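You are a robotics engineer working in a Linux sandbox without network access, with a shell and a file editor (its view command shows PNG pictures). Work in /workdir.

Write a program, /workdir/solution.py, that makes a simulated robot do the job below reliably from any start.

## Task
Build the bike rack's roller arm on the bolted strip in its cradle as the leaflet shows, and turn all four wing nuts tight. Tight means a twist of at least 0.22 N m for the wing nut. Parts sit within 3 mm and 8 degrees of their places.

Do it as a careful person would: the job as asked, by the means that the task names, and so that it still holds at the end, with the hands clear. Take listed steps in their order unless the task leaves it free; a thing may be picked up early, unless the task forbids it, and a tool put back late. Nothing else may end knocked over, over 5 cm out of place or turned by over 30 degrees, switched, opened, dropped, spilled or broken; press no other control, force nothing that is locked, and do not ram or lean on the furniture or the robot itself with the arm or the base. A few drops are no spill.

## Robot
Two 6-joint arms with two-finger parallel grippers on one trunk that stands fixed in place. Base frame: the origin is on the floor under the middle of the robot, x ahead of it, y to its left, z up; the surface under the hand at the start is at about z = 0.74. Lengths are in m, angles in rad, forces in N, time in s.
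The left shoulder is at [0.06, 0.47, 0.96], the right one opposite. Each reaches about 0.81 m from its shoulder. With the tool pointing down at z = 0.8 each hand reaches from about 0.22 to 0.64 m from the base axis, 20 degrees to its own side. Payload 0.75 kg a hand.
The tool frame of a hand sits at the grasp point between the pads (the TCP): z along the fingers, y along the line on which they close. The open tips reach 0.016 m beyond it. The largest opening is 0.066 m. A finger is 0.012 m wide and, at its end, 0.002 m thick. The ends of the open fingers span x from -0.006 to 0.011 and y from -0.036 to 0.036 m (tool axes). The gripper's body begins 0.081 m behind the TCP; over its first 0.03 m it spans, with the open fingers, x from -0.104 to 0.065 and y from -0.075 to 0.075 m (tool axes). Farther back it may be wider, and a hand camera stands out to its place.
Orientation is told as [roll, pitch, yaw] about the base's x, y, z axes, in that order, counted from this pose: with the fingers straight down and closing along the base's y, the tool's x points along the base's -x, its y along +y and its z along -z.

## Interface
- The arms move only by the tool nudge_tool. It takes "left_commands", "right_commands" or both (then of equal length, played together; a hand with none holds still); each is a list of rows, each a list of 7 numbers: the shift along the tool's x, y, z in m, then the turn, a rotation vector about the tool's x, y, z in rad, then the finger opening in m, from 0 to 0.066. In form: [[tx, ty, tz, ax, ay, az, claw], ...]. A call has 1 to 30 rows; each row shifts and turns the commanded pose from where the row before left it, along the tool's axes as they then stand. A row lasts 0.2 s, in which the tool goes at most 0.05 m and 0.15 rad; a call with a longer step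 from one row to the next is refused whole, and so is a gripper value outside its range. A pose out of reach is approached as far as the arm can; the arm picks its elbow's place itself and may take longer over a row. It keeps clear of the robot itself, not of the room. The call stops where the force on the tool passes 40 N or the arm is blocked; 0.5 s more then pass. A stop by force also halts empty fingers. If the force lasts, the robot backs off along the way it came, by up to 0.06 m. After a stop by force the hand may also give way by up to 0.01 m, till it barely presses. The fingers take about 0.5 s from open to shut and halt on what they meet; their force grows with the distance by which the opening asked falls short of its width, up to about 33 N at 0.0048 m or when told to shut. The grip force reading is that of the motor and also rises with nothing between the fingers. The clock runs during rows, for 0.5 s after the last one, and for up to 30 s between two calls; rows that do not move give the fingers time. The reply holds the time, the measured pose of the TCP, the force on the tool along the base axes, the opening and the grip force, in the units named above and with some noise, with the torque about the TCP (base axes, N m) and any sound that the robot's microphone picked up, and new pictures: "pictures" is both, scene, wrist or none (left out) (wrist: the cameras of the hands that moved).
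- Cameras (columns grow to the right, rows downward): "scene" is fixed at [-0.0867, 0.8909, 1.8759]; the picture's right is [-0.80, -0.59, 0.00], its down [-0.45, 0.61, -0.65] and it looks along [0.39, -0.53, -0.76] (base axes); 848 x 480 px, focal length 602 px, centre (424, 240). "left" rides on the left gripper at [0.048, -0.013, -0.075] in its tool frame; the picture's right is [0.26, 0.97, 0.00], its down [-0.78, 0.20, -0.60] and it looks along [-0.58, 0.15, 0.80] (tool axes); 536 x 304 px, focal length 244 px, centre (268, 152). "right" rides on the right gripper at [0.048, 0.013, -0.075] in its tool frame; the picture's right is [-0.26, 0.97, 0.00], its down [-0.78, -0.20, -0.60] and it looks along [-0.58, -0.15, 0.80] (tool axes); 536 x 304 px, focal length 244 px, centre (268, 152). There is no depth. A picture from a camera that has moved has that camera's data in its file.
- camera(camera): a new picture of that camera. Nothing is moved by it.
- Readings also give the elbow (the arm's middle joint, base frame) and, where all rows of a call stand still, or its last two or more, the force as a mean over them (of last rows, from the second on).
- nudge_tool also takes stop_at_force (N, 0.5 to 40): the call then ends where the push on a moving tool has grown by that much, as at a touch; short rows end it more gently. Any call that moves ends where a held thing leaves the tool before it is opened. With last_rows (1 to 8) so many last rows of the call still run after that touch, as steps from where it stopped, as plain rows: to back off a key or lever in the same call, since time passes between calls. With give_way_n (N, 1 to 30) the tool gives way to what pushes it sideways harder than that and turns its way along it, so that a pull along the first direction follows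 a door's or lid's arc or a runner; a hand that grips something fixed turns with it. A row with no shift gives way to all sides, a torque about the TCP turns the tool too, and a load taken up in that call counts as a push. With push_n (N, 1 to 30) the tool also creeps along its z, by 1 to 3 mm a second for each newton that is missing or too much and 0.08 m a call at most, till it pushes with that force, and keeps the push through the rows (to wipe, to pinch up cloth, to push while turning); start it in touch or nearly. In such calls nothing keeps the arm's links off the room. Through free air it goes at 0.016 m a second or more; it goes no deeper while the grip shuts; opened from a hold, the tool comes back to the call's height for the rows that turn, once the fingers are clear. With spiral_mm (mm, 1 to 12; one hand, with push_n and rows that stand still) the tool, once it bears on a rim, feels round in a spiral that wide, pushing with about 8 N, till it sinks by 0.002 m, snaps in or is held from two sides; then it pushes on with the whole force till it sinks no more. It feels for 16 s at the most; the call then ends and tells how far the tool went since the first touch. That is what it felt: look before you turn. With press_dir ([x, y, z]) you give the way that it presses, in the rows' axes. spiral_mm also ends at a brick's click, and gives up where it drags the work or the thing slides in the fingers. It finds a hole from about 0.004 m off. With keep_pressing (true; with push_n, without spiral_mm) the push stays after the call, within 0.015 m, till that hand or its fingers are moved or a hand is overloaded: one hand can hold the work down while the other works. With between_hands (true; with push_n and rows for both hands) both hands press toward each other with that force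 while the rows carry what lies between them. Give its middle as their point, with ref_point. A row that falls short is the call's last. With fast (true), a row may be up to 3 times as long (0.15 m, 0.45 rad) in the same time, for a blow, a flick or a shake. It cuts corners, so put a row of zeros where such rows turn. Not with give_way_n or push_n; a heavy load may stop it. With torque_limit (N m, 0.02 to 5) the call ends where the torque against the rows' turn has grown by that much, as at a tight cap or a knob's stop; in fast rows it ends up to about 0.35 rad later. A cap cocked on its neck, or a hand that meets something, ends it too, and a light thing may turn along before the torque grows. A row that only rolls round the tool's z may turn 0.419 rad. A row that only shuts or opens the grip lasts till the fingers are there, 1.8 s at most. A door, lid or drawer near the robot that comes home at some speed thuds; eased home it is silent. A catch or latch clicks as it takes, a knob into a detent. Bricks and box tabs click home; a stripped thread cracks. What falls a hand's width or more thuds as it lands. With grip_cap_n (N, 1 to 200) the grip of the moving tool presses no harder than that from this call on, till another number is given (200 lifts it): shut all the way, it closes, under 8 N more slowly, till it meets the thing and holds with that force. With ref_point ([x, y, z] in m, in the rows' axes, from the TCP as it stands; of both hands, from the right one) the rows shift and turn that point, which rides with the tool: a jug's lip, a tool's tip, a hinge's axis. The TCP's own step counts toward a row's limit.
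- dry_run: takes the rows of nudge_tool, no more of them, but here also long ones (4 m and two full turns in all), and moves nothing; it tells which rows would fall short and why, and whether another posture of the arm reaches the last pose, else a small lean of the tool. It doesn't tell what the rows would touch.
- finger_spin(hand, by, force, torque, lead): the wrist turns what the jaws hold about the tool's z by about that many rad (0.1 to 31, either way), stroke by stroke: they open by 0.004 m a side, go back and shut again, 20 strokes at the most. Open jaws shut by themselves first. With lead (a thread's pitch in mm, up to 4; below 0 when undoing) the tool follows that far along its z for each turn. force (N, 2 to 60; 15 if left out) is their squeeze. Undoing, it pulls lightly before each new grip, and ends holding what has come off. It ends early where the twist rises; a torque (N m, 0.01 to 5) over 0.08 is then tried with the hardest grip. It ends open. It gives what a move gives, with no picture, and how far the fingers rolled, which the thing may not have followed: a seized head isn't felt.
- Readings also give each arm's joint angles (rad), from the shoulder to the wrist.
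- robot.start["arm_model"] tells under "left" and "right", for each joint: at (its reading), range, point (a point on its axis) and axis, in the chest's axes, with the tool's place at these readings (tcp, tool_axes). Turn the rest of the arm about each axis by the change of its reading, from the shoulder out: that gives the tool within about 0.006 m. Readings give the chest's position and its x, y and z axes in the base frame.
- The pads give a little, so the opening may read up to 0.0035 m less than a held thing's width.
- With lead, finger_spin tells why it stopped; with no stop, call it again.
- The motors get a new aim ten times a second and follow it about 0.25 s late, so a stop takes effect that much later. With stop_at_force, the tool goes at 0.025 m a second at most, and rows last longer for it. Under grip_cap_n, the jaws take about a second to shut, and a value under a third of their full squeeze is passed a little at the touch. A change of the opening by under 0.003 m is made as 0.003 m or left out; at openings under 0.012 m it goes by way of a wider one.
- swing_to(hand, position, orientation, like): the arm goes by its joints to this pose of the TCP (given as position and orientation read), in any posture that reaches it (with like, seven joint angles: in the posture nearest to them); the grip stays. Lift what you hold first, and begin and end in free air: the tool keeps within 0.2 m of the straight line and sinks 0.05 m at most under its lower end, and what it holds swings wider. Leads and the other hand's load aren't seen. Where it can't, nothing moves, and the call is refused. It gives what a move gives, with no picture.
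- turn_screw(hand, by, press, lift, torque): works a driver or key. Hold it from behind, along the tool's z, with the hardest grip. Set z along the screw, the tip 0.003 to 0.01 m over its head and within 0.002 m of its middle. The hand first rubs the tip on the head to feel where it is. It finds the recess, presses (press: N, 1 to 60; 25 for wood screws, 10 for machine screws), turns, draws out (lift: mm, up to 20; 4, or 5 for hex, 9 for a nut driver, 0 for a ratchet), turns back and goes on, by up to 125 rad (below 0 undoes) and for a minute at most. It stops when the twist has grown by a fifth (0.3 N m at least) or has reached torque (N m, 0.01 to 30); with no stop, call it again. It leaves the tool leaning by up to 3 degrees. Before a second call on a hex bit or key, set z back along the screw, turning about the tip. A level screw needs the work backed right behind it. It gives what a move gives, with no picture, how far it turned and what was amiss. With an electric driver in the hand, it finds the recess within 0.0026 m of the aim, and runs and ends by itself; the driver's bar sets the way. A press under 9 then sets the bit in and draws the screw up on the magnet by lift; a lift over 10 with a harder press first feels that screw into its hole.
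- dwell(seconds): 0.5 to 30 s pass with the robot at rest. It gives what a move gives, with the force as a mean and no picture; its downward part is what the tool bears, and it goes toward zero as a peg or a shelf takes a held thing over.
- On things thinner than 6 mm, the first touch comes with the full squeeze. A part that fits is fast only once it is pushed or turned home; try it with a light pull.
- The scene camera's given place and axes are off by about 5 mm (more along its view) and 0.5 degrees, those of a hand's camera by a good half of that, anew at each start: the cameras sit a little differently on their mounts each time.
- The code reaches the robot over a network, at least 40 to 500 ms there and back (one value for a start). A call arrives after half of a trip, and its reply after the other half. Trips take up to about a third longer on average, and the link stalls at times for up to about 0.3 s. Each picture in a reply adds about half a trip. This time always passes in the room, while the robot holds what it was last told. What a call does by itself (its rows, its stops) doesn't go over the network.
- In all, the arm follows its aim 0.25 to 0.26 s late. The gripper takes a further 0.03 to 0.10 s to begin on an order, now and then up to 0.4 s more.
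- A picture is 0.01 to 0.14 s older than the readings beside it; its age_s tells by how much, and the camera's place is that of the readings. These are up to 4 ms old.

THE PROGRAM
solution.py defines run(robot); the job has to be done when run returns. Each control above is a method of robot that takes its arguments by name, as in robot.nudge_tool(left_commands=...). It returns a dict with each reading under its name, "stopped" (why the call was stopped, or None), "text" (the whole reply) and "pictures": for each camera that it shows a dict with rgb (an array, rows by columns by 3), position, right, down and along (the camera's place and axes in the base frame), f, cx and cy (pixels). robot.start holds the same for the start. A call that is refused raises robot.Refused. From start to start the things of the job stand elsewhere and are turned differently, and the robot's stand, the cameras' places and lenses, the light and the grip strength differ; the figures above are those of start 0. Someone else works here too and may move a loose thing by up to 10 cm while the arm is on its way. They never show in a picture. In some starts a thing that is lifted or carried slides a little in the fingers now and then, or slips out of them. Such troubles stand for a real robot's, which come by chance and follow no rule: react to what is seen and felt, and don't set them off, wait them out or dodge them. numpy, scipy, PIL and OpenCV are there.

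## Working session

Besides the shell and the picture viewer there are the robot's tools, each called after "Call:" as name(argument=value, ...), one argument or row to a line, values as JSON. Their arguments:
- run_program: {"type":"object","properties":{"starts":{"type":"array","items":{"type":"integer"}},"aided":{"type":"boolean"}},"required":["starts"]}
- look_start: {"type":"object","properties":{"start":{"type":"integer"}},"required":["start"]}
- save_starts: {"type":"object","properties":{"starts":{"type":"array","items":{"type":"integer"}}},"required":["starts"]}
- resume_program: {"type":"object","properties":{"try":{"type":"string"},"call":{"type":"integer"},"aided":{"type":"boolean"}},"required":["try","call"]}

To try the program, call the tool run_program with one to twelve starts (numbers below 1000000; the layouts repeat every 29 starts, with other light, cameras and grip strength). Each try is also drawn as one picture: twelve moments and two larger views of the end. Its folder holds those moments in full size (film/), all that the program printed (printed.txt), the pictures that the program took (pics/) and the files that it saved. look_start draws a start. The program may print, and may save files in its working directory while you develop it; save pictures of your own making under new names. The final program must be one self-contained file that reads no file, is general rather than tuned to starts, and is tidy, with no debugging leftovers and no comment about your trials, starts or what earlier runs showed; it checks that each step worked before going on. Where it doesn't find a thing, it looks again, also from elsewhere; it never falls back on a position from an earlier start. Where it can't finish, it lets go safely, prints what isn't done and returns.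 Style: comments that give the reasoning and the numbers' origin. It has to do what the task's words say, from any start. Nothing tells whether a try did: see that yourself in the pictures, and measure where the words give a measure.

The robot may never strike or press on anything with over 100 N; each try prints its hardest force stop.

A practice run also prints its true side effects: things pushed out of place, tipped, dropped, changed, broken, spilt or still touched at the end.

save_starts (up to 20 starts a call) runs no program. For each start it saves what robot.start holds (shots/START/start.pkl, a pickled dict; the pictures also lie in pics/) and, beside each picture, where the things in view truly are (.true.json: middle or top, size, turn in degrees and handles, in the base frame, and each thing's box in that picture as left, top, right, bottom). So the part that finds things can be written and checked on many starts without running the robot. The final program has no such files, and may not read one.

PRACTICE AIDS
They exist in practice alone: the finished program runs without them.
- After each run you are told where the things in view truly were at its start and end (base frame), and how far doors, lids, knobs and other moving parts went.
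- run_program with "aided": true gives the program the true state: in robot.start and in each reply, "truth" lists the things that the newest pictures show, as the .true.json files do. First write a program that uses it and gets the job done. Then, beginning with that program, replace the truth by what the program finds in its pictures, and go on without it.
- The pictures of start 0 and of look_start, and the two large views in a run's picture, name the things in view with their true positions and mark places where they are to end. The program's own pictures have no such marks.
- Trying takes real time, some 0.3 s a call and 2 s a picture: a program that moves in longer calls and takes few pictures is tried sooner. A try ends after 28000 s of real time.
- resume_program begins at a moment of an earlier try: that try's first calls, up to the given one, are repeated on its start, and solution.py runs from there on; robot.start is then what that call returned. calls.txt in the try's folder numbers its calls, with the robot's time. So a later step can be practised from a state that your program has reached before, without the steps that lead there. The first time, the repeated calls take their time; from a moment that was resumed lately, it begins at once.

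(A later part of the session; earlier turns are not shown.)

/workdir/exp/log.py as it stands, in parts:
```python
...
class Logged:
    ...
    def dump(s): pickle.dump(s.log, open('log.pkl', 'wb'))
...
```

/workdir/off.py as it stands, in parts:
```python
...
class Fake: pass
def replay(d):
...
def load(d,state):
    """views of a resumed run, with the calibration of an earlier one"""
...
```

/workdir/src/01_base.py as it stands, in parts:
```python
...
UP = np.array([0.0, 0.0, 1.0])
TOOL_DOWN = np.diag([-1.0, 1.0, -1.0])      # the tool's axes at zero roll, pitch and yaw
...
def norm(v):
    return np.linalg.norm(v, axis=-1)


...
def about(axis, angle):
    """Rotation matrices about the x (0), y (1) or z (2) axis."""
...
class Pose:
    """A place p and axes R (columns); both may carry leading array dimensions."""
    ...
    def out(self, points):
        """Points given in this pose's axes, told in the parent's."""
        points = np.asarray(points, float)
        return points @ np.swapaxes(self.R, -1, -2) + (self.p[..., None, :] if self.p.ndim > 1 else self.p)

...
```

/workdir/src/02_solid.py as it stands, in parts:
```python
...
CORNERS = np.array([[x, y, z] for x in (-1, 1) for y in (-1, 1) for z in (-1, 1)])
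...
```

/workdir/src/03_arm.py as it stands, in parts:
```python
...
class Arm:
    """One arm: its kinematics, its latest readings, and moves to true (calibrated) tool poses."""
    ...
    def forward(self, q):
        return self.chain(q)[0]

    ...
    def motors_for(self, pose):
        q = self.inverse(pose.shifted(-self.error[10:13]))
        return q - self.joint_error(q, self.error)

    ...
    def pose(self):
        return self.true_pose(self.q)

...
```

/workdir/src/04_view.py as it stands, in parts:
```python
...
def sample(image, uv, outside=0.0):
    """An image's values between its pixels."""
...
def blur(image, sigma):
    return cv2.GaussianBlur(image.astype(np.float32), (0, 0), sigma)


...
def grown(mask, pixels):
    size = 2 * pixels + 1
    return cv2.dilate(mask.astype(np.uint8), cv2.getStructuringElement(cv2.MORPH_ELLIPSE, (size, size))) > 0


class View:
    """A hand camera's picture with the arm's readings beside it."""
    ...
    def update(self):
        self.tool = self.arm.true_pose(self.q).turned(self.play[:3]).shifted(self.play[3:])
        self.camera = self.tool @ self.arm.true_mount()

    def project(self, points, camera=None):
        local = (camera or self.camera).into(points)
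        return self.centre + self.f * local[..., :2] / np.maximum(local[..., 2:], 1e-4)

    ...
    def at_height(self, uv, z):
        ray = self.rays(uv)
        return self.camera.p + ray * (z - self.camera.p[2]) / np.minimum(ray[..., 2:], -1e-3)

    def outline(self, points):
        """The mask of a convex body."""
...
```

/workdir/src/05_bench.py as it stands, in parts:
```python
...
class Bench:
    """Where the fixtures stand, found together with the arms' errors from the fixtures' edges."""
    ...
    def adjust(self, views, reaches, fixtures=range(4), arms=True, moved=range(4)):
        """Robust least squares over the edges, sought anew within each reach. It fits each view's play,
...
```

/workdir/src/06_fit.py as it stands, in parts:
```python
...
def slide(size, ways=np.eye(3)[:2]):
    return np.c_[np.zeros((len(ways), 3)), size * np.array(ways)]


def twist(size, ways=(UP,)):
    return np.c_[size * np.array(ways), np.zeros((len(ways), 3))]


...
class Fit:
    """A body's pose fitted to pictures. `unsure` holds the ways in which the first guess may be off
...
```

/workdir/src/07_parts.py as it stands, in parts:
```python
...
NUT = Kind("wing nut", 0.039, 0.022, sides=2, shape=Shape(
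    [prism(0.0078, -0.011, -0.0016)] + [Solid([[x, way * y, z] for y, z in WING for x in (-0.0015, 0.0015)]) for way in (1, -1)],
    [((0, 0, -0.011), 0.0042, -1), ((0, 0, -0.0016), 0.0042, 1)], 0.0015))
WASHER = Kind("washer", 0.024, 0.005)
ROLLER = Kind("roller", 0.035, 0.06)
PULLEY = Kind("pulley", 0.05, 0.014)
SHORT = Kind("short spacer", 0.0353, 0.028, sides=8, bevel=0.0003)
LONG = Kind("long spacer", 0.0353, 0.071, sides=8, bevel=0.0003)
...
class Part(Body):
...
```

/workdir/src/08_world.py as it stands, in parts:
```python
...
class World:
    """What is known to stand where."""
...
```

Call:
run_program(
  starts=[20,21,22,23,24,25,26,27,28],
  aided=true,
)

```text
start 20: the program ran to its end; ended at 131 s after 68 calls; force stops 0; side effects: none; picture: runs/019_start20/film.png
truly, at the start (base frame, m): top strip middle [0.573, 0.129, 0.768], turned -92.0 degrees; rack roller middle [0.388, 0.418, 0.77], turned 95.0 degrees; nylon washer middle [0.41, 0.487, 0.759], turned -90.0 degrees; nylon washer middle [0.41, 0.553, 0.759], turned -90.0 degrees; short spacer middle [0.343, 0.338, 0.754], turned 87.0 degrees; rack roller middle [0.574, -0.276, 0.779], turned -80.0 degrees; nylon washer middle [0.41, -0.227, 0.759], turned -90.0 degrees; nylon washer middle [0.41, -0.293, 0.759], turned -90.0 degrees; short spacer middle [0.486, -0.187, 0.76], turned -91.0 degrees; rope pulley middle [0.569, -0.192, 0.755], turned 48.0 degrees; long spacer middle [0.468, 0.534, 0.784], turned 83.0 degrees; wing nut middle [0.335, 0.528, 0.757], turned 5.0 degrees; wing nut middle [0.292, 0.526, 0.748], turned -88.0 degrees; wing nut middle [0.317, -0.251, 0.757], turned 42.0 degrees; wing nut middle [0.473, -0.314, 0.757], turned -75.0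 degrees; bolted strip middle [0.47, 0.13, 0.823], turned -90.0 degrees
truly, at the end (base frame, m): top strip middle [0.573, 0.129, 0.768], turned -92.0 degrees; rack roller middle [0.388, 0.418, 0.77], turned 95.0 degrees; nylon washer middle [0.41, 0.487, 0.759], turned -90.0 degrees; nylon washer middle [0.41, 0.553, 0.759], turned -90.0 degrees; short spacer middle [0.343, 0.338, 0.754], turned 87.0 degrees; rack roller middle [0.574, -0.276, 0.779], turned -80.0 degrees; nylon washer middle [0.41, -0.227, 0.759], turned -90.0 degrees; nylon washer middle [0.41, -0.293, 0.759], turned -90.0 degrees; long spacer middle [0.468, 0.534, 0.784], turned 83.0 degrees; wing nut middle [0.335, 0.528, 0.757], turned 5.0 degrees; wing nut middle [0.292, 0.526, 0.748], turned -88.0 degrees; wing nut middle [0.317, -0.251, 0.757], turned 42.0 degrees; wing nut middle [0.473, -0.314, 0.757], turned -75.0 degrees; left peg board middle [0.445, 0.52, 0.751], turned -90.0 degrees; right peg board middle [0.445, -0.26, 0.752], turned -90.0 degrees
fit 0.95 [0.4778 0.1358 0.0124]

start 21: the program ran to its end; ended at 129 s after 66 calls; force stops 0; side effects: none; picture: runs/019_start21/film.png
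truly, at the start (base frame, m): top strip middle [0.63, 0.099, 0.768], turned -90.0 degrees; rack roller middle [0.599, 0.406, 0.77], turned -30.0 degrees; nylon washer middle [0.46, 0.487, 0.759], turned -90.0 degrees; nylon washer middle [0.46, 0.553, 0.759], turned -90.0 degrees; short spacer middle [0.414, 0.402, 0.754], turned 109.0 degrees; rack roller middle [0.615, -0.246, 0.779], turned 102.0 degrees; nylon washer middle [0.469, -0.249, 0.759], turned -81.0 degrees; nylon washer middle [0.48, -0.314, 0.759], turned -81.0 degrees; short spacer middle [0.344, -0.211, 0.754], turned -56.0 degrees; rope pulley middle [0.607, -0.328, 0.755], turned -133.0 degrees; long spacer middle [0.368, 0.49, 0.784], turned -12.0 degrees; wing nut middle [0.536, 0.556, 0.757], turned -77.0 degrees; wing nut middle [0.344, 0.555, 0.748], turned -174.0 degrees; wing nut middle [0.416, -0.246, 0.757], turned 157.0 degrees; wing nut middle [0.392, -0.327, 0.757], turned 89.0 degrees; bolted strip middle [0.52, 0.13, 0.823], turned -90.0 degrees
truly, at the end (base frame, m): top strip middle [0.63, 0.099, 0.768], turned -90.0 degrees; rack roller middle [0.599, 0.406, 0.77], turned -30.0 degrees; nylon washer middle [0.46, 0.487, 0.759], turned -90.0 degrees; nylon washer middle [0.46, 0.553, 0.759], turned -90.0 degrees; short spacer middle [0.414, 0.402, 0.754], turned 109.0 degrees; rack roller middle [0.615, -0.246, 0.779], turned 102.0 degrees; nylon washer middle [0.469, -0.249, 0.759], turned -81.0 degrees; nylon washer middle [0.48, -0.314, 0.759], turned -81.0 degrees; short spacer middle [0.344, -0.211, 0.754], turned -56.0 degrees; rope pulley middle [0.607, -0.328, 0.755], turned -133.0 degrees; long spacer middle [0.368, 0.49, 0.784], turned -12.0 degrees; wing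 nut middle [0.536, 0.556, 0.757], turned -77.0 degrees; wing nut middle [0.344, 0.555, 0.748], turned -174.0 degrees; wing nut middle [0.416, -0.246, 0.757], turned 157.0 degrees; wing nut middle [0.392, -0.327, 0.757], turned 89.0 degrees; left peg board middle [0.495, 0.52, 0.751], turned -90.0 degrees
fit 0.95 [0.5233 0.1336 0.0065]

start 22: the program ran to its end; ended at 128 s after 68 calls; force stops 0; side effects: none; picture: runs/019_start22/film.png
truly, at the start (base frame, m): top strip middle [0.575, 0.102, 0.768], turned -91.0 degrees; rack roller middle [0.511, 0.412, 0.779], turned -29.0 degrees; nylon washer middle [0.41, 0.437, 0.759], turned -90.0 degrees; nylon washer middle [0.41, 0.503, 0.759], turned -90.0 degrees; short spacer middle [0.381, 0.341, 0.754], turned -10.0 degrees; rack roller middle [0.55, -0.277, 0.779], turned -90.0 degrees; nylon washer middle [0.41, -0.277, 0.759], turned -90.0 degrees; nylon washer middle [0.41, -0.343, 0.759], turned -90.0 degrees; short spacer middle [0.347, -0.232, 0.759], turned 18.0 degrees; rope pulley middle [0.537, -0.353, 0.756], turned 55.0 degrees; long spacer middle [0.554, 0.532, 0.784], turned 22.0 degrees; wing nut middle [0.353, 0.464, 0.757], turned 147.0 degrees; wing nut middle [0.33, 0.544, 0.748], turned 107.0 degrees; wing nut middle [0.336, -0.392, 0.748], turned -101.0 degrees; wing nut middle [0.598, -0.268, 0.748], turned 71.0 degrees; bolted strip middle [0.47, 0.08, 0.823], turned -90.0 degrees
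truly, at the end (base frame, m): top strip middle [0.575, 0.102, 0.768], turned -91.0 degrees; rack roller middle [0.511, 0.412, 0.779], turned -29.0 degrees; nylon washer middle [0.41, 0.437, 0.759], turned -90.0 degrees; nylon washer middle [0.41, 0.503, 0.759], turned -90.0 degrees; short spacer middle [0.381, 0.341, 0.754], turned -10.0 degrees; rack roller middle [0.55, -0.277, 0.779], turned -90.0 degrees; nylon washer middle [0.41, -0.277, 0.759], turned -90.0 degrees; nylon washer middle [0.41, -0.343, 0.759], turned -90.0 degrees; short spacer middle [0.347, -0.232, 0.759], turned 18.0 degrees; rope pulley middle [0.537, -0.353, 0.756], turned 55.0 degrees; long spacer middle [0.554, 0.532, 0.784], turned 22.0 degrees; wing nut middle [0.353, 0.464, 0.757], turned 147.0 degrees; wing nut middle [0.33, 0.544, 0.748], turned 107.0 degrees; wing nut middle [0.336, -0.392, 0.748], turned -101.0 degrees; wing nut middle [0.598, -0.268, 0.748], turned 71.0 degrees; left peg board middle [0.445, 0.47, 0.751], turned -90.0 degrees
fit 0.95 [ 0.4677  0.08   -0.0019]

start 23: the program ran to its end; ended at 131 s after 68 calls; force stops 0; side effects: none; picture: runs/019_start23/film.png
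truly, at the start (base frame, m): top strip middle [0.627, -0.061, 0.768], turned -87.0 degrees; rack roller middle [0.629, 0.276, 0.779], turned -157.0 degrees; nylon washer middle [0.468, 0.275, 0.759], turned -88.0 degrees; nylon washer middle [0.466, 0.341, 0.759], turned -88.0 degrees; short spacer middle [0.538, 0.278, 0.763], turned -88.0 degrees; rack roller middle [0.576, -0.355, 0.757], turned -178.0 degrees; nylon washer middle [0.458, -0.43, 0.759], turned -90.0 degrees; nylon washer middle [0.457, -0.496, 0.759], turned -90.0 degrees; short spacer middle [0.528, -0.43, 0.763], turned -90.0 degrees; rope pulley middle [0.612, -0.512, 0.756], turned 53.0 degrees; long spacer middle [0.606, 0.346, 0.784], turned -88.0 degrees; wing nut middle [0.385, 0.322, 0.757], turned 65.0 degrees; wing nut middle [0.518, 0.341, 0.757], turned -54.0 degrees; wing nut middle [0.414, -0.425, 0.757], turned -171.0 degrees; wing nut middle [0.367, -0.489, 0.757], turned -79.0 degrees; bolted strip middle [0.52, -0.07, 0.823], turned -90.0 degrees
truly, at the end (base frame, m): top strip middle [0.627, -0.061, 0.768], turned -87.0 degrees; rack roller middle [0.629, 0.276, 0.779], turned -157.0 degrees; nylon washer middle [0.468, 0.275, 0.759], turned -88.0 degrees; short spacer middle [0.538, 0.278, 0.763], turned -88.0 degrees; rack roller middle [0.576, -0.355, 0.757], turned -178.0 degrees; nylon washer middle [0.458, -0.43, 0.759], turned -90.0 degrees; nylon washer middle [0.457, -0.496, 0.759], turned -90.0 degrees; short spacer middle [0.528, -0.43, 0.763], turned -90.0 degrees; rope pulley middle [0.612, -0.512, 0.756], turned 53.0 degrees; long spacer middle [0.606, 0.346, 0.784], turned -88.0 degrees; wing nut middle [0.414, -0.425, 0.757], turned -171.0 degrees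; wing nut middle [0.367, -0.489, 0.757], turned -79.0 degrees; right peg board middle [0.493, -0.463, 0.752], turned -90.0 degrees; left peg board middle [0.502, 0.309, 0.751], turned -88.0 degrees
fit 0.95 [ 0.5191 -0.0741 -0.0099]

start 24: the program ran to its end; ended at 155 s after 68 calls; force stops 0; side effects: none; picture: runs/019_start24/film.png
truly, at the start (base frame, m): top strip middle [0.525, 0.113, 0.768], turned -91.0 degrees; rack roller middle [0.311, 0.384, 0.77], turned 26.0 degrees; nylon washer middle [0.352, 0.482, 0.759], turned -90.0 degrees; nylon washer middle [0.352, 0.548, 0.759], turned -90.0 degrees; short spacer middle [0.534, 0.468, 0.761], turned 50.0 degrees; rack roller middle [0.514, -0.31, 0.779], turned -173.0 degrees; nylon washer middle [0.388, -0.226, 0.759], turned -92.0 degrees; nylon washer middle [0.386, -0.292, 0.759], turned -92.0 degrees; short spacer middle [0.334, -0.241, 0.763], turned 152.0 degrees; rope pulley middle [0.445, -0.251, 0.76], turned 58.0 degrees; long spacer middle [0.443, 0.64, 0.758], turned 174.0 degrees; wing nut middle [0.25, 0.48, 0.757], turned 52.0 degrees; wing nut middle [0.243, 0.547, 0.75], turned 69.0 degrees; wing nut middle [0.342, -0.18, 0.748], turned -100.0 degrees; wing nut middle [0.342, -0.33, 0.748], turned -132.0 degrees; left peg board middle [0.387, 0.515, 0.751], turned -90.0 degrees
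truly, at the end (base frame, m): top strip middle [0.525, 0.113, 0.768], turned -91.0 degrees; rack roller middle [0.311, 0.384, 0.77], turned 26.0 degrees; nylon washer middle [0.352, 0.482, 0.759], turned -90.0 degrees; nylon washer middle [0.352, 0.548, 0.759], turned -90.0 degrees; short spacer middle [0.534, 0.468, 0.761], turned 50.0 degrees; rack roller middle [0.514, -0.31, 0.779], turned -173.0 degrees; nylon washer middle [0.388, -0.226, 0.759], turned -92.0 degrees; nylon washer middle [0.386, -0.292, 0.759], turned -92.0 degrees; short spacer middle [0.334, -0.241, 0.763], turned 152.0 degrees; rope pulley middle [0.445, -0.251, 0.76], turned 58.0 degrees; long spacer middle [0.443, 0.64, 0.758], turned 174.0 degrees; wing nut middle [0.25, 0.48, 0.757], turned 52.0 degrees; wing nut middle [0.243, 0.547, 0.75], turned 69.0 degrees; wing nut middle [0.342, -0.18, 0.748], turned -100.0 degrees; wing nut middle [0.342, -0.33, 0.748], turned -132.0 degrees; left peg board middle [0.387, 0.515, 0.751], turned -90.0 degrees
fit 0.95 [ 0.4244  0.1259 -0.0092]

start 25: the program ran to its end; ended at 134 s after 68 calls; force stops 0; side effects: none; picture: runs/019_start25/film.png
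truly, at the start (base frame, m): top strip middle [0.629, 0.069, 0.768], turned -89.0 degrees; rack roller middle [0.598, 0.389, 0.779], turned -88.0 degrees; nylon washer middle [0.458, 0.384, 0.759], turned -88.0 degrees; nylon washer middle [0.456, 0.45, 0.759], turned -88.0 degrees; short spacer middle [0.528, 0.386, 0.763], turned -88.0 degrees; rack roller middle [0.6, -0.327, 0.779], turned -90.0 degrees; nylon washer middle [0.46, -0.327, 0.759], turned -90.0 degrees; nylon washer middle [0.46, -0.393, 0.759], turned -90.0 degrees; short spacer middle [0.506, -0.431, 0.76], turned 14.0 degrees; rope pulley middle [0.581, -0.41, 0.756], turned -146.0 degrees; long spacer middle [0.6, 0.482, 0.784], turned 68.0 degrees; wing nut middle [0.518, 0.485, 0.75], turned -16.0 degrees; wing nut middle [0.338, 0.465, 0.748], turned -24.0 degrees; wing nut middle [0.501, -0.319, 0.757], turned -70.0 degrees; wing nut middle [0.38, -0.432, 0.75], turned 20.0 degrees; bolted strip middle [0.52, 0.03, 0.823], turned -90.0 degrees
truly, at the end (base frame, m): top strip middle [0.629, 0.069, 0.768], turned -89.0 degrees; rack roller middle [0.598, 0.389, 0.779], turned -88.0 degrees; nylon washer middle [0.458, 0.384, 0.759], turned -88.0 degrees; nylon washer middle [0.456, 0.45, 0.759], turned -88.0 degrees; short spacer middle [0.528, 0.386, 0.763], turned -88.0 degrees; rack roller middle [0.6, -0.327, 0.779], turned -90.0 degrees; nylon washer middle [0.46, -0.327, 0.759], turned -90.0 degrees; nylon washer middle [0.46, -0.393, 0.759], turned -90.0 degrees; short spacer middle [0.506, -0.431, 0.76], turned 14.0 degrees; rope pulley middle [0.581, -0.41, 0.756], turned -146.0 degrees; long spacer middle [0.6, 0.482, 0.784], turned 68.0 degrees; wing nut middle [0.518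, 0.485, 0.75], turned -16.0 degrees; wing nut middle [0.338, 0.465, 0.748], turned -24.0 degrees; wing nut middle [0.501, -0.319, 0.757], turned -70.0 degrees; wing nut middle [0.38, -0.432, 0.75], turned 20.0 degrees; left peg board middle [0.492, 0.418, 0.751], turned -88.0 degrees
fit 0.95 [ 0.5245  0.0305 -0.    ]

start 26: the program ran to its end; ended at 132 s after 68 calls; force stops 0; side effects: none; picture: runs/019_start26/film.png
truly, at the start (base frame, m): top strip middle [0.624, 0.076, 0.768], turned -88.0 degrees; rack roller middle [0.432, 0.291, 0.77], turned -79.0 degrees; nylon washer middle [0.428, 0.426, 0.759], turned -92.0 degrees; nylon washer middle [0.431, 0.492, 0.759], turned -92.0 degrees; short spacer middle [0.517, 0.407, 0.763], turned 9.0 degrees; rack roller middle [0.658, -0.27, 0.758], turned -94.0 degrees; nylon washer middle [0.442, -0.276, 0.759], turned -91.0 degrees; nylon washer middle [0.441, -0.342, 0.759], turned -91.0 degrees; short spacer middle [0.607, -0.235, 0.759], turned -116.0 degrees; rope pulley middle [0.586, -0.389, 0.753], turned -45.0 degrees; long spacer middle [0.605, 0.575, 0.758], turned -180.0 degrees; wing nut middle [0.497, 0.452, 0.757], turned -4.0 degrees; wing nut middle [0.356, 0.534, 0.748], turned 85.0 degrees; wing nut middle [0.367, -0.23, 0.747], turned 150.0 degrees; wing nut middle [0.363, -0.362, 0.757], turned 62.0 degrees; bolted strip middle [0.52, 0.08, 0.823], turned -90.0 degrees
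truly, at the end (base frame, m): top strip middle [0.624, 0.076, 0.768], turned -88.0 degrees; rack roller middle [0.432, 0.291, 0.77], turned -79.0 degrees; nylon washer middle [0.428, 0.426, 0.759], turned -92.0 degrees; nylon washer middle [0.431, 0.492, 0.759], turned -92.0 degrees; short spacer middle [0.517, 0.407, 0.763], turned 9.0 degrees; rack roller middle [0.658, -0.27, 0.758], turned -94.0 degrees; nylon washer middle [0.441, -0.342, 0.759], turned -91.0 degrees; rope pulley middle [0.586, -0.389, 0.753], turned -45.0 degrees; long spacer middle [0.605, 0.575, 0.758], turned -180.0 degrees; wing nut middle [0.497, 0.452, 0.757], turned -4.0 degrees; wing nut middle [0.356, 0.534, 0.748], turned 85.0 degrees; wing nut middle [0.367, -0.23, 0.747], turned 150.0 degrees; wing nut middle [0.363, -0.362, 0.757], turned 62.0 degrees; left peg board middle [0.465, 0.458, 0.751], turned -92.0 degrees; right peg board middle [0.477, -0.309, 0.752], turned -91.0 degrees
fit 0.95 [ 0.5242  0.0712 -0.0119]

start 27: the program ran to its end; ended at 132 s after 68 calls; force stops 0; side effects: none; picture: runs/019_start27/film.png
truly, at the start (base frame, m): top strip middle [0.523, 0.116, 0.768], turned -88.0 degrees; rack roller middle [0.327, 0.338, 0.77], turned -56.0 degrees; nylon washer middle [0.36, 0.437, 0.759], turned -90.0 degrees; nylon washer middle [0.36, 0.503, 0.759], turned -90.0 degrees; short spacer middle [0.422, 0.41, 0.763], turned 150.0 degrees; rack roller middle [0.521, -0.297, 0.779], turned -179.0 degrees; nylon washer middle [0.36, -0.277, 0.759], turned -90.0 degrees; nylon washer middle [0.36, -0.343, 0.759], turned -90.0 degrees; short spacer middle [0.439, -0.238, 0.76], turned 99.0 degrees; long spacer middle [0.285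, 0.41, 0.784], turned -46.0 degrees; wing nut middle [0.425, 0.519, 0.757], turned -4.0 degrees; wing nut middle [0.254, 0.53, 0.757], turned -96.0 degrees; wing nut middle [0.461, -0.294, 0.757], turned 167.0 degrees; wing nut middle [0.471, -0.341, 0.757], turned 12.0 degrees; bolted strip middle [0.42, 0.08, 0.823], turned -90.0 degrees; arm cradle middle [0.42, 0.08, 0.76], turned -90.0 degrees
truly, at the end (base frame, m): top strip middle [0.523, 0.116, 0.768], turned -88.0 degrees; rack roller middle [0.327, 0.338, 0.77], turned -56.0 degrees; nylon washer middle [0.36, 0.437, 0.759], turned -90.0 degrees; nylon washer middle [0.36, 0.503, 0.759], turned -90.0 degrees; short spacer middle [0.422, 0.41, 0.763], turned 150.0 degrees; rack roller middle [0.521, -0.297, 0.779], turned -179.0 degrees; nylon washer middle [0.36, -0.277, 0.759], turned -90.0 degrees; nylon washer middle [0.36, -0.343, 0.759], turned -90.0 degrees; short spacer middle [0.439, -0.238, 0.76], turned 99.0 degrees; rope pulley middle [0.551, -0.361, 0.753], turned 25.0 degrees; long spacer middle [0.285, 0.41, 0.784], turned -46.0 degrees; wing nut middle [0.425, 0.519, 0.757], turned -4.0 degrees; wing nut middle [0.254, 0.53, 0.757], turned -96.0 degrees; wing nut middle [0.461, -0.294, 0.757], turned 167.0 degrees; wing nut middle [0.471, -0.341, 0.757], turned 12.0 degrees; left peg board middle [0.395, 0.47, 0.751], turned -90.0 degrees
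fit 0.94 [ 0.4194  0.0798 -0.0079]

start 28: the program ran to its end; ended at 137 s after 68 calls; force stops 0; side effects: none; picture: runs/019_start28/film.png
truly, at the start (base frame, m): top strip middle [0.63, -0.07, 0.768], turned -90.0 degrees; rack roller middle [0.522, 0.268, 0.779], turned -85.0 degrees; nylon washer middle [0.461, 0.292, 0.759], turned -88.0 degrees; nylon washer middle [0.459, 0.358, 0.759], turned -88.0 degrees; short spacer middle [0.401, 0.197, 0.754], turned -129.0 degrees; rack roller middle [0.633, -0.452, 0.779], turned 38.0 degrees; nylon washer middle [0.472, -0.429, 0.759], turned -90.0 degrees; nylon washer middle [0.472, -0.495, 0.759], turned -90.0 degrees; short spacer middle [0.539, -0.462, 0.763], turned -17.0 degrees; rope pulley middle [0.58, -0.54, 0.753], turned 171.0 degrees; long spacer middle [0.574, 0.361, 0.784], turned 138.0 degrees; wing nut middle [0.36, 0.344, 0.757], turned -61.0 degrees; wing nut middle [0.512, 0.371, 0.757], turned -179.0 degrees; wing nut middle [0.42, -0.441, 0.757], turned -149.0 degrees; wing nut middle [0.356, -0.409, 0.748], turned -124.0 degrees; bolted strip middle [0.52, -0.07, 0.823], turned -90.0 degrees
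truly, at the end (base frame, m): top strip middle [0.63, -0.07, 0.768], turned -90.0 degrees; rack roller middle [0.522, 0.268, 0.779], turned -85.0 degrees; nylon washer middle [0.461, 0.292, 0.759], turned -88.0 degrees; nylon washer middle [0.459, 0.358, 0.759], turned -88.0 degrees; short spacer middle [0.401, 0.197, 0.754], turned -129.0 degrees; rack roller middle [0.633, -0.452, 0.779], turned 38.0 degrees; nylon washer middle [0.472, -0.429, 0.759], turned -90.0 degrees; nylon washer middle [0.472, -0.495, 0.759], turned -90.0 degrees; short spacer middle [0.539, -0.462, 0.763], turned -17.0 degrees; rope pulley middle [0.58, -0.54, 0.753], turned 171.0 degrees; long spacer middle [0.574, 0.361, 0.784], turned 138.0 degrees; wing nut middle [0.36, 0.344, 0.757], turned -61.0 degrees; wing nut middle [0.512, 0.371, 0.757], turned -179.0 degrees; wing nut middle [0.42, -0.441, 0.757], turned -149.0 degrees; wing nut middle [0.356, -0.409, 0.748], turned -124.0 degrees; right peg board middle [0.507, -0.462, 0.752], turned -90.0 degrees
fit 0.94 [ 0.5266 -0.0664  0.0055]
```

```bash
cd /workdir && cat >> off.py <<'E'
KINDS={'nylon washer':WASHER,'rack roller':ROLLER,'short spacer':SHORT,'long spacer':LONG,'rope pulley':PULLEY,'wing nut':NUT}
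def survey_dir(s): return glob.glob('/workdir/runs/01[789]_start%d'%s)[0]
def cal(s,pics=True):
    """calibrated survey of layout s: arms, bench, views, truth (centres in my frame)"""
    d=survey_dir(s); S=pickle.load(open(d+'/state.pkl','rb')); c='/workdir/cache/%d.pkl'%s
    import os
    if not os.path.exists(c):
        L,arms,V,T=replay(d); B=Bench(arms); B.places=S['places']; B.bleed=S['bleed']
        for a,e in zip(arms,S['errors']): a.error=e
        for v in V: v.update()
        B.adjust(V,(3,2),arms=False,moved=())
        for a in arms: a.robot=None; a.reply=None
        G=Pose(*S['G'])
        for t in T: t['true']=t['centre']; t['centre']=G.out(t['centre'])
        os.makedirs('/workdir/cache',exist_ok=True)
        pickle.dump(dict(T=T,views=[(v.arm.side,v.width,v.q,v.play,v.rgb,v.f,v.centre) for v in V],start={k:v for k,v in L[0][2].items()}),open(c,'wb'))
    C=pickle.load(open(c,'rb')); r=Fake(); r.start=C['start']; arms=[Arm(r,x) for x in('left','right')]
    for a,e in zip(arms,S['errors']): a.error=e; a.q=a.motors_for(Pose((0.27,0.47*a.sign,1.05),TOOL_DOWN))
    B=Bench(arms); B.places=S['places']; B.bleed=S['bleed']; V=[]
    for side,w,q,play,rgb,f,c in C['views'] if pics else ():
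        a=arms[side=='right']; cam=a.forward(q)@a.mount; a.width=w
        v=View(a,dict(position=cam.p,along=cam.z,down=cam.R[:,1],rgb=rgb,f=f,cx=c[0]+.5,cy=c[1]+.5)); v.play=play; v.update(); V.append(v)
    return arms,B,V,C['T']
E
cat > t19.py <<'E'
from off import *
for s in range(29):
    arms,B,V,T=cal(s,False)
    P=[t for t in T if t['name'] in KINDS]
    print(s,len(P),[(t['name'].split()[0][:4],t['tilt'],int(round(t['centre'][2]*1e3-740))) for t in P if t['tilt']>0 and not(t['name']=='wing nut' and t['tilt'] in(90,117))])
print([t for t in T if t['name']=='wing nut'][0]); print({t['name'] for t in T})
E
time python3 t19.py
```

```text
0 14 [('shor', 16, 19), ('rack', 90, 18), ('long', 90, 18)]
1 14 [('wing', 140, 10)]
2 14 [('rope', 15, 13), ('wing', 76, 10)]
3 14 [('long', 90, 18)]
4 14 [('shor', 25, 20), ('wing', 81, 10)]
5 14 [('shor', 26, 21), ('long', 90, 18)]
6 14 [('rope', 11, 21)]
7 14 [('wing', 89, 8)]
8 14 [('rack', 90, 17), ('rope', 17, 20)]
9 14 [('rack', 90, 17), ('shor', 18, 19), ('wing', 87, 8)]
10 14 [('rope', 19, 15), ('wing', 135, 13)]
11 14 [('shor', 21, 20), ('rope', 14, 13)]
12 14 [('rack', 90, 18), ('wing', 89, 8)]
13 14 [('rope', 16, 14), ('long', 90, 18), ('wing', 85, 8)]
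14 14 [('rope', 16, 23), ('long', 90, 18)]
15 14 []
16 14 [('shor', 27, 21), ('rope', 14, 13), ('wing', 87, 8)]
17 14 [('rope', 19, 15), ('long', 90, 18), ('wing', 87, 8)]
18 14 [('rope', 16, 14), ('long', 90, 18), ('wing', 91, 8)]
19 14 [('rack', 90, 17), ('rope', 13, 13)]
20 14 [('shor', 21, 20), ('rope', 19, 15)]
21 14 [('rope', 19, 15)]
22 14 [('shor', 17, 19), ('wing', 93, 8), ('wing', 129, 8)]
23 14 [('rack', 90, 17)]
24 14 [('shor', 25, 21), ('rope', 10, 20), ('long', 90, 18), ('wing', 78, 10), ('wing', 89, 8)]
25 14 [('shor', 25, 20), ('wing', 78, 10), ('wing', 91, 8), ('wing', 140, 10)]
26 14 [('rack', 90, 18), ('shor', 19, 19), ('rope', 14, 13), ('long', 90, 18), ('wing', 89, 8)]
27 14 [('shor', 23, 20), ('rope', 13, 13)]
28 14 [('rope', 13, 13), ('wing', 130, 8)]
{'name': 'wing nut', 'centre': array([0.3629, 0.3465, 0.757 ]), 'size': [0.039, 0.016, 0.022], 'yaw': -61.0, 'tilt': 90, 'foot_top_z': [0.749, 0.765], 'true': [0.36, 0.344, 0.757]}
{'wing nut', 'left peg board', 'arm cradle', 'right peg board', 'bolted strip', 'nylon washer', 'short spacer', 'leaflet', 'rope pulley', 'long spacer', 'top strip', 'rack roller'}
real	2m18.061s
user	2m35.939s
sys	0m1.572s
```

```bash
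cd /workdir && cat > t20.py <<'E'
from off import *
import sys
arms,B,V,T=cal(int(sys.argv[1]))
print([t for t in T if t['name']=='leaflet'])
ims=[np.ascontiguousarray(V[int(i)].rgb[::-1,::-1]) for i in sys.argv[2:]]
cv2.imwrite('pics/v.png',np.vstack([np.hstack(ims[k:k+3]) for k in range(0,len(ims),3)])[...,::-1])
E
python3 t20.py 24 1 12 13 14 15 16 17 19 20; grep -n "def tile" -A8 dev.py
```

```text
[]
24:def tile(ims,cols,out='/workdir/pics/v.png'):
25-    h=max(i.shape[0] for i in ims);w=max(i.shape[1] for i in ims)
26-    M=np.zeros((h*((len(ims)+cols-1)//cols),w*cols,3),np.uint8)
27-    for k,i in enumerate(ims):
28-        if i.ndim==2: i=np.dstack([i]*3)
29-        M[(k//cols)*h:(k//cols)*h+i.shape[0],(k%cols)*w:(k%cols)*w+i.shape[1]]=i
30-    cv2.imwrite(out,M[...,::-1])
31-def rect(c,lx,ly,z,yaw=0):
32-    P=np.array([[-1,-1],[1,-1],[1,1],[-1,1]])*[lx/2,ly/2]
```

View /workdir/pics/v.png

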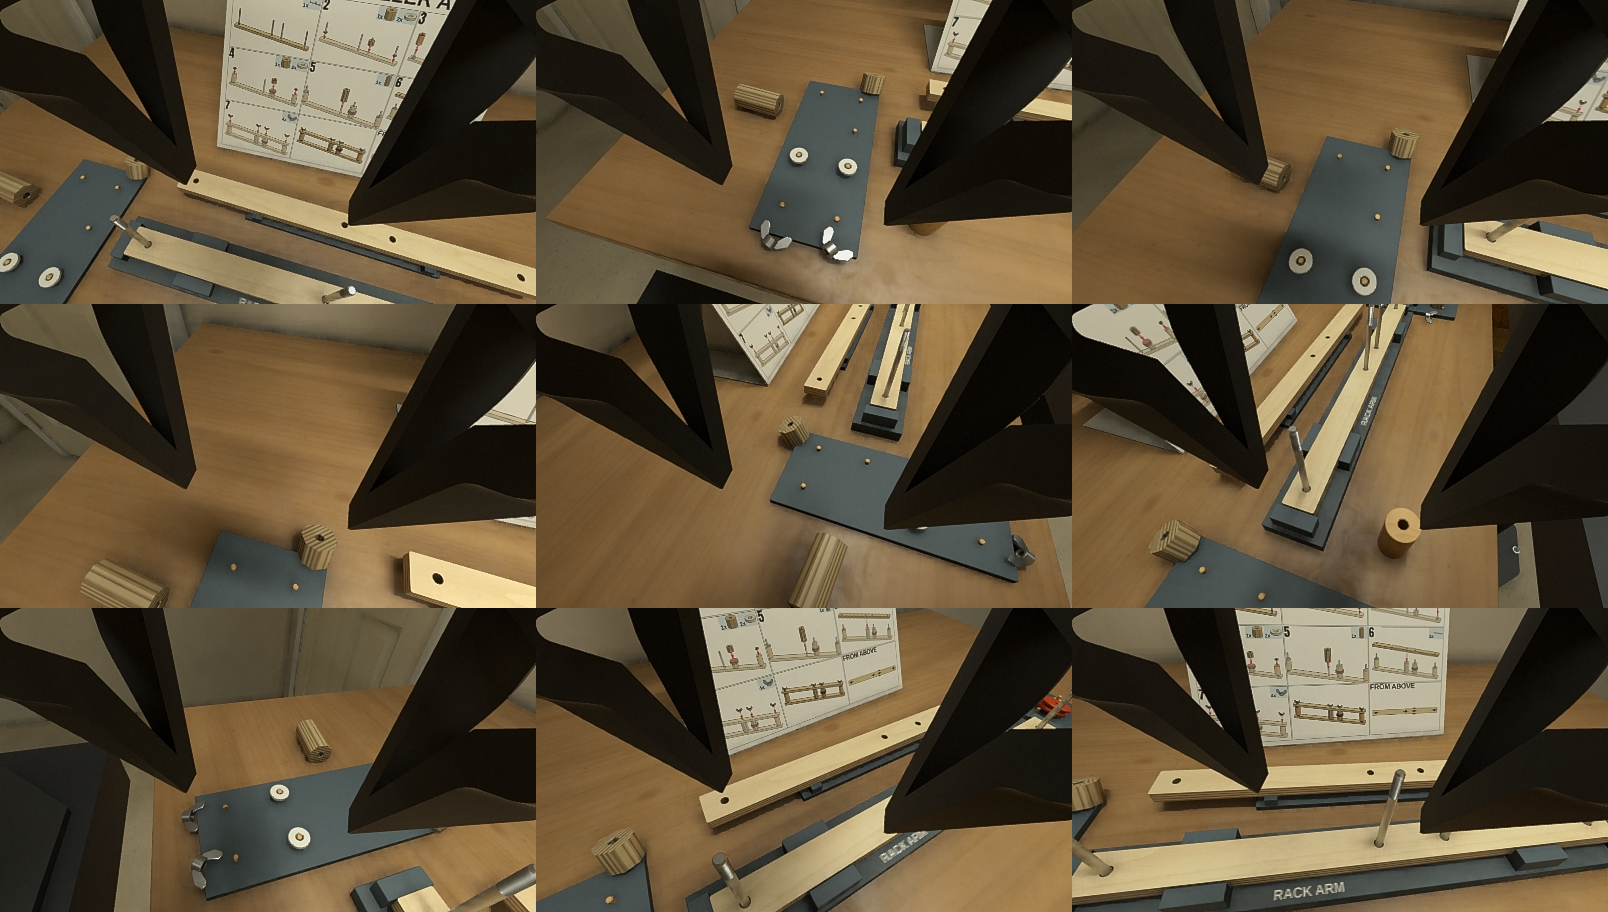

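```bash
cd /workdir && cat > t21.py <<'E'
# reference poses of all parts, from truth + fit
from off import *
import sys
def cands(t):
    k=KINDS[t['name']]; c=t['centre']; y=np.radians(t['yaw']); ti=np.radians(t['tilt'])
    if k is NUT:
        if t['tilt']==0: return [Pose(c,about(2,y+np.pi/2))]
        return [Pose(c,about(2,y+np.pi/2+j*np.pi/6)@about(1,ti)@about(2,r)) for j in range(12) for r in(-.33,0,.33)]
    if t['tilt']==0: return [Pose(c,about(2,y+np.pi/8))]
    return [Pose(c,about(2,y+j*np.pi/6)@about(0,ti)@about(2,r)) for j in range(12) for r in((0,np.pi/8) if k.sides==8 else (0,))]
def near_views(V,p,n=5):
    ok=[v for v in V if sample(v.free,v.project(p+.012*CORNERS)).mean()>.7]
    return sorted(ok,key=lambda v:norm(v.camera.p-p))[:n]
out={}
for s in map(int,sys.argv[1:]):
    arms,B,V,T=cal(s); W=World(arms,B); R=[]
    for t in T:
        if t['name'] not in KINDS: continue
        k=KINDS[t['name']]; vs=near_views(V,t['centre'])
        F=[Fit(Part(k,p),vs,[slide(.0015),slide(.0007,[UP]),twist(.1),twist(.1 if t['tilt'] else .001,np.eye(3)[:2])],tries=300,stages=2) for p in cands(t)]
        f=max(F,key=lambda f:f.share); R.append((t['name'],f.pose.p,f.pose.R,f.share,t['tilt']))
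    pickle.dump(R,open('cache/ref%d.pkl'%s,'wb'))
    print(s,' '.join('%s%.2f'%(r[0][0:2],r[3]) for r in R),flush=True)
E
export OMP_NUM_THREADS=1 OPENBLAS_NUM_THREADS=1; (python3 t21.py $(seq 0 2 28) > /tmp/a.txt & python3 t21.py $(seq 1 2 28) > /tmp/b.txt; wait); cat /tmp/a.txt /tmp/b.txt | head -8
```

```text
0 ra0.72 ny0.85 ny0.81 sh0.67 ra0.52 ny0.85 sh0.74 ro0.84 lo0.52 wi0.66 wi0.49 wi0.54 wi0.60 ny0.82
2 ra0.74 ny0.87 ny0.85 sh0.80 ra0.66 ny0.83 ny0.82 sh0.77 ro0.79 lo0.75 wi0.62 wi0.66 wi0.66 wi0.64
4 ra0.76 ny0.87 ny0.34 sh0.70 ra0.67 ny0.30 ny0.32 sh0.80 ro0.85 lo0.76 wi0.72 wi0.69 wi0.56 wi0.56
6 ra0.78 ny0.89 ny0.85 sh0.83 ra0.84 ny0.83 ny0.80 sh0.79 ro0.82 lo0.70 wi0.77 wi0.75 wi0.52 wi0.68
8 ra0.75 ny0.89 ny0.85 sh0.68 ra0.69 ny0.86 ny0.85 sh0.79 ro0.89 lo0.70 wi0.80 wi0.67 wi0.60 wi0.67
10 ra0.72 ny0.86 ny0.82 sh0.69 ra0.71 ny0.86 ny0.83 sh0.74 ro0.86 lo0.67 wi0.70 wi0.60 wi0.59 wi0.60
12 ra0.81 ny0.84 ny0.83 sh0.75 ra0.59 ny0.88 ny0.85 sh0.77 ro0.87 lo0.76 wi0.57 wi0.70 wi0.65 wi0.56
14 ra0.69 ny0.88 ny0.86 sh0.82 ra0.78 ny0.87 ny0.84 sh0.83 ro0.88 lo0.54 wi0.76 wi0.69 wi0.68 wi0.64
```

```bash
cd /workdir && cat > t22.py <<'E'
from off import *
import collections
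S=collections.defaultdict(list)
def feats(v):
    g=np.log(blur(v.rgb,0.5).mean(2)+6); gx,gy=np.gradient(g); tex=blur(np.hypot(gx,gy),1.5)
    return np.dstack([v.blue,v.green,v.light,np.log(tex+.003)])
rng=np.random.default_rng(0)
for s in range(0,29):
    arms,B,V,T=cal(s); W=World(arms,B); R=pickle.load(open('cache/ref%d.pkl'%s,'rb'))
    P=[Part(KINDS[r[0]],Pose(r[1],r[2])) for r in R]
    for v in V:
        F=feats(v); M=[np.any([v.outline(p.pose.out(x.corners)) for x in p.shape.solids],0) for p in P]
        cnt=np.sum([grown(m,2) for m in M],0)
        fx=np.any([v.outline(b.pose.out(x.corners)) for b in (W.bolted,W.cradle,W.rest,W.top_strip) for x in b.shape.solids],0)
        for p,m,r in zip(P,M,R):
            if norm(p.pose.p-v.camera.p)>.45 or r[3]<.5: continue
            m=~grown(~m,1)&(cnt==1)&(v.free>0)&~fx
            if m.sum()>10: S[p.kind.name].append(F[m][rng.integers(0,m.sum(),40)])
        uv=np.stack(np.meshgrid(np.arange(536),np.arange(304)),-1); g=v.at_height(uv,.74)
        bm=np.any([v.outline(b.pose.out(x.corners)) for b in W.boards for x in b.shape.solids[:1]],0)
        pg=np.any([v.outline(b.pose.out(x.corners)) for b in W.boards for x in b.shape.solids[1:]],0)
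        ok=(v.free>0)&~grown(cnt>0,2)&~grown(fx,4)&(norm(g-v.camera.p)<.45)&(np.abs(g[...,0]-B.places[0,0]+.02)<.18)&(np.abs(g[...,1]-B.places[0,1])<.55)
        for n,m in(('table',ok&~grown(bm,4)),('slate',ok&~grown(~bm,3)&~grown(pg,3))):
            if m.sum()>10: S[n].append(F[m][rng.integers(0,m.sum(),100)])
S={k:np.vstack(x) for k,x in S.items()}; pickle.dump(S,open('cache/stats.pkl','wb'))
for k,x in S.items(): print('%13s'%k,len(x),*[np.round(np.percentile(x[:,i],[2,16,50,84,98]),2) for i in range(4)])
E
python3 t22.py
```

```text
       roller 18720 [-0.47 -0.2  -0.01  0.12  0.26] [-0.01  0.02  0.03  0.04  0.1 ] [-0.85 -0.39  0.04  0.42  0.54] [-4.49 -3.79 -3.04 -2.11 -1.03]
        table 86400 [-0.05  0.01  0.1   0.21  0.33] [-0.04 -0.03 -0.02 -0.    0.01] [-0.3  -0.05  0.08  0.22  0.39] [-4.94 -4.63 -4.31 -3.91 -3.04]
 short spacer 18600 [-0.17  0.13  0.26  0.33  0.43] [-0.02 -0.01  0.01  0.02  0.05] [-1.   -0.45  0.14  0.34  0.46] [-3.33 -2.73 -2.18 -1.62 -0.88]
       washer 32960 [0.22 0.55 0.63 0.69 0.77] [-0.05 -0.03 -0.01 -0.01  0.01] [-0.03  0.33  0.56  0.69  0.78] [-3.33 -2.43 -1.88 -1.45 -1.12]
     wing nut 26320 [0.2  0.45 0.61 0.71 0.79] [-0.06 -0.04 -0.02 -0.01  0.01] [-0.68 -0.23  0.1   0.53  0.79] [-3.69 -2.65 -1.85 -1.36 -1.  ]
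        slate 80600 [0.68 0.8  0.83 0.86 0.88] [-0.01  0.    0.01  0.02  0.03] [-0.84 -0.35 -0.21 -0.09 -0.01] [-4.93 -4.58 -4.19 -3.54 -1.57]
       pulley 9680 [-1.43 -1.11 -0.83 -0.4   0.01] [-0.45 -0.41 -0.38 -0.33 -0.23] [-1.29 -0.74 -0.57 -0.41 -0.17] [-4.84 -4.43 -3.39 -2.16 -1.26]
  long spacer 8520 [-0.13  0.06  0.18  0.27  0.38] [-0.01  0.    0.01  0.03  0.05] [-0.75 -0.42 -0.07  0.26  0.39] [-3.28 -2.73 -2.32 -1.89 -1.21]
```

```bash
cd /workdir && cat > t23.py <<'E'
from off import *
import collections
n=collections.Counter()
for s in range(29):
    arms,B,V,T=cal(s,False); n.update({t['name'] for t in T})
    for t in T:
        if t['name']=='leaflet': print(s,(t['centre']-[*B.places[0,:2],0]).round(3),t['size'],t['yaw'],t.get('tilt'),end=' | ')
print(n)
E
python3 t23.py
```

```text
0 [ 0.289 -0.099  0.873] [0.42, 0.193, 0.265] -88.0 0 | 2 [0.31  0.064 0.873] [0.42, 0.193, 0.265] -84.0 0 | 15 [ 0.282 -0.036  0.873] [0.42, 0.193, 0.265] -84.0 0 | 28 [0.281 0.078 0.873] [0.42, 0.193, 0.265] -84.0 0 | Counter({'long spacer': 29, 'bolted strip': 29, 'left peg board': 29, 'rack roller': 29, 'nylon washer': 29, 'right peg board': 29, 'wing nut': 29, 'rope pulley': 29, 'short spacer': 29, 'top strip': 29, 'arm cradle': 18, 'strip rest': 5, 'leaflet': 4, 'plywood spacer': 2})
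```

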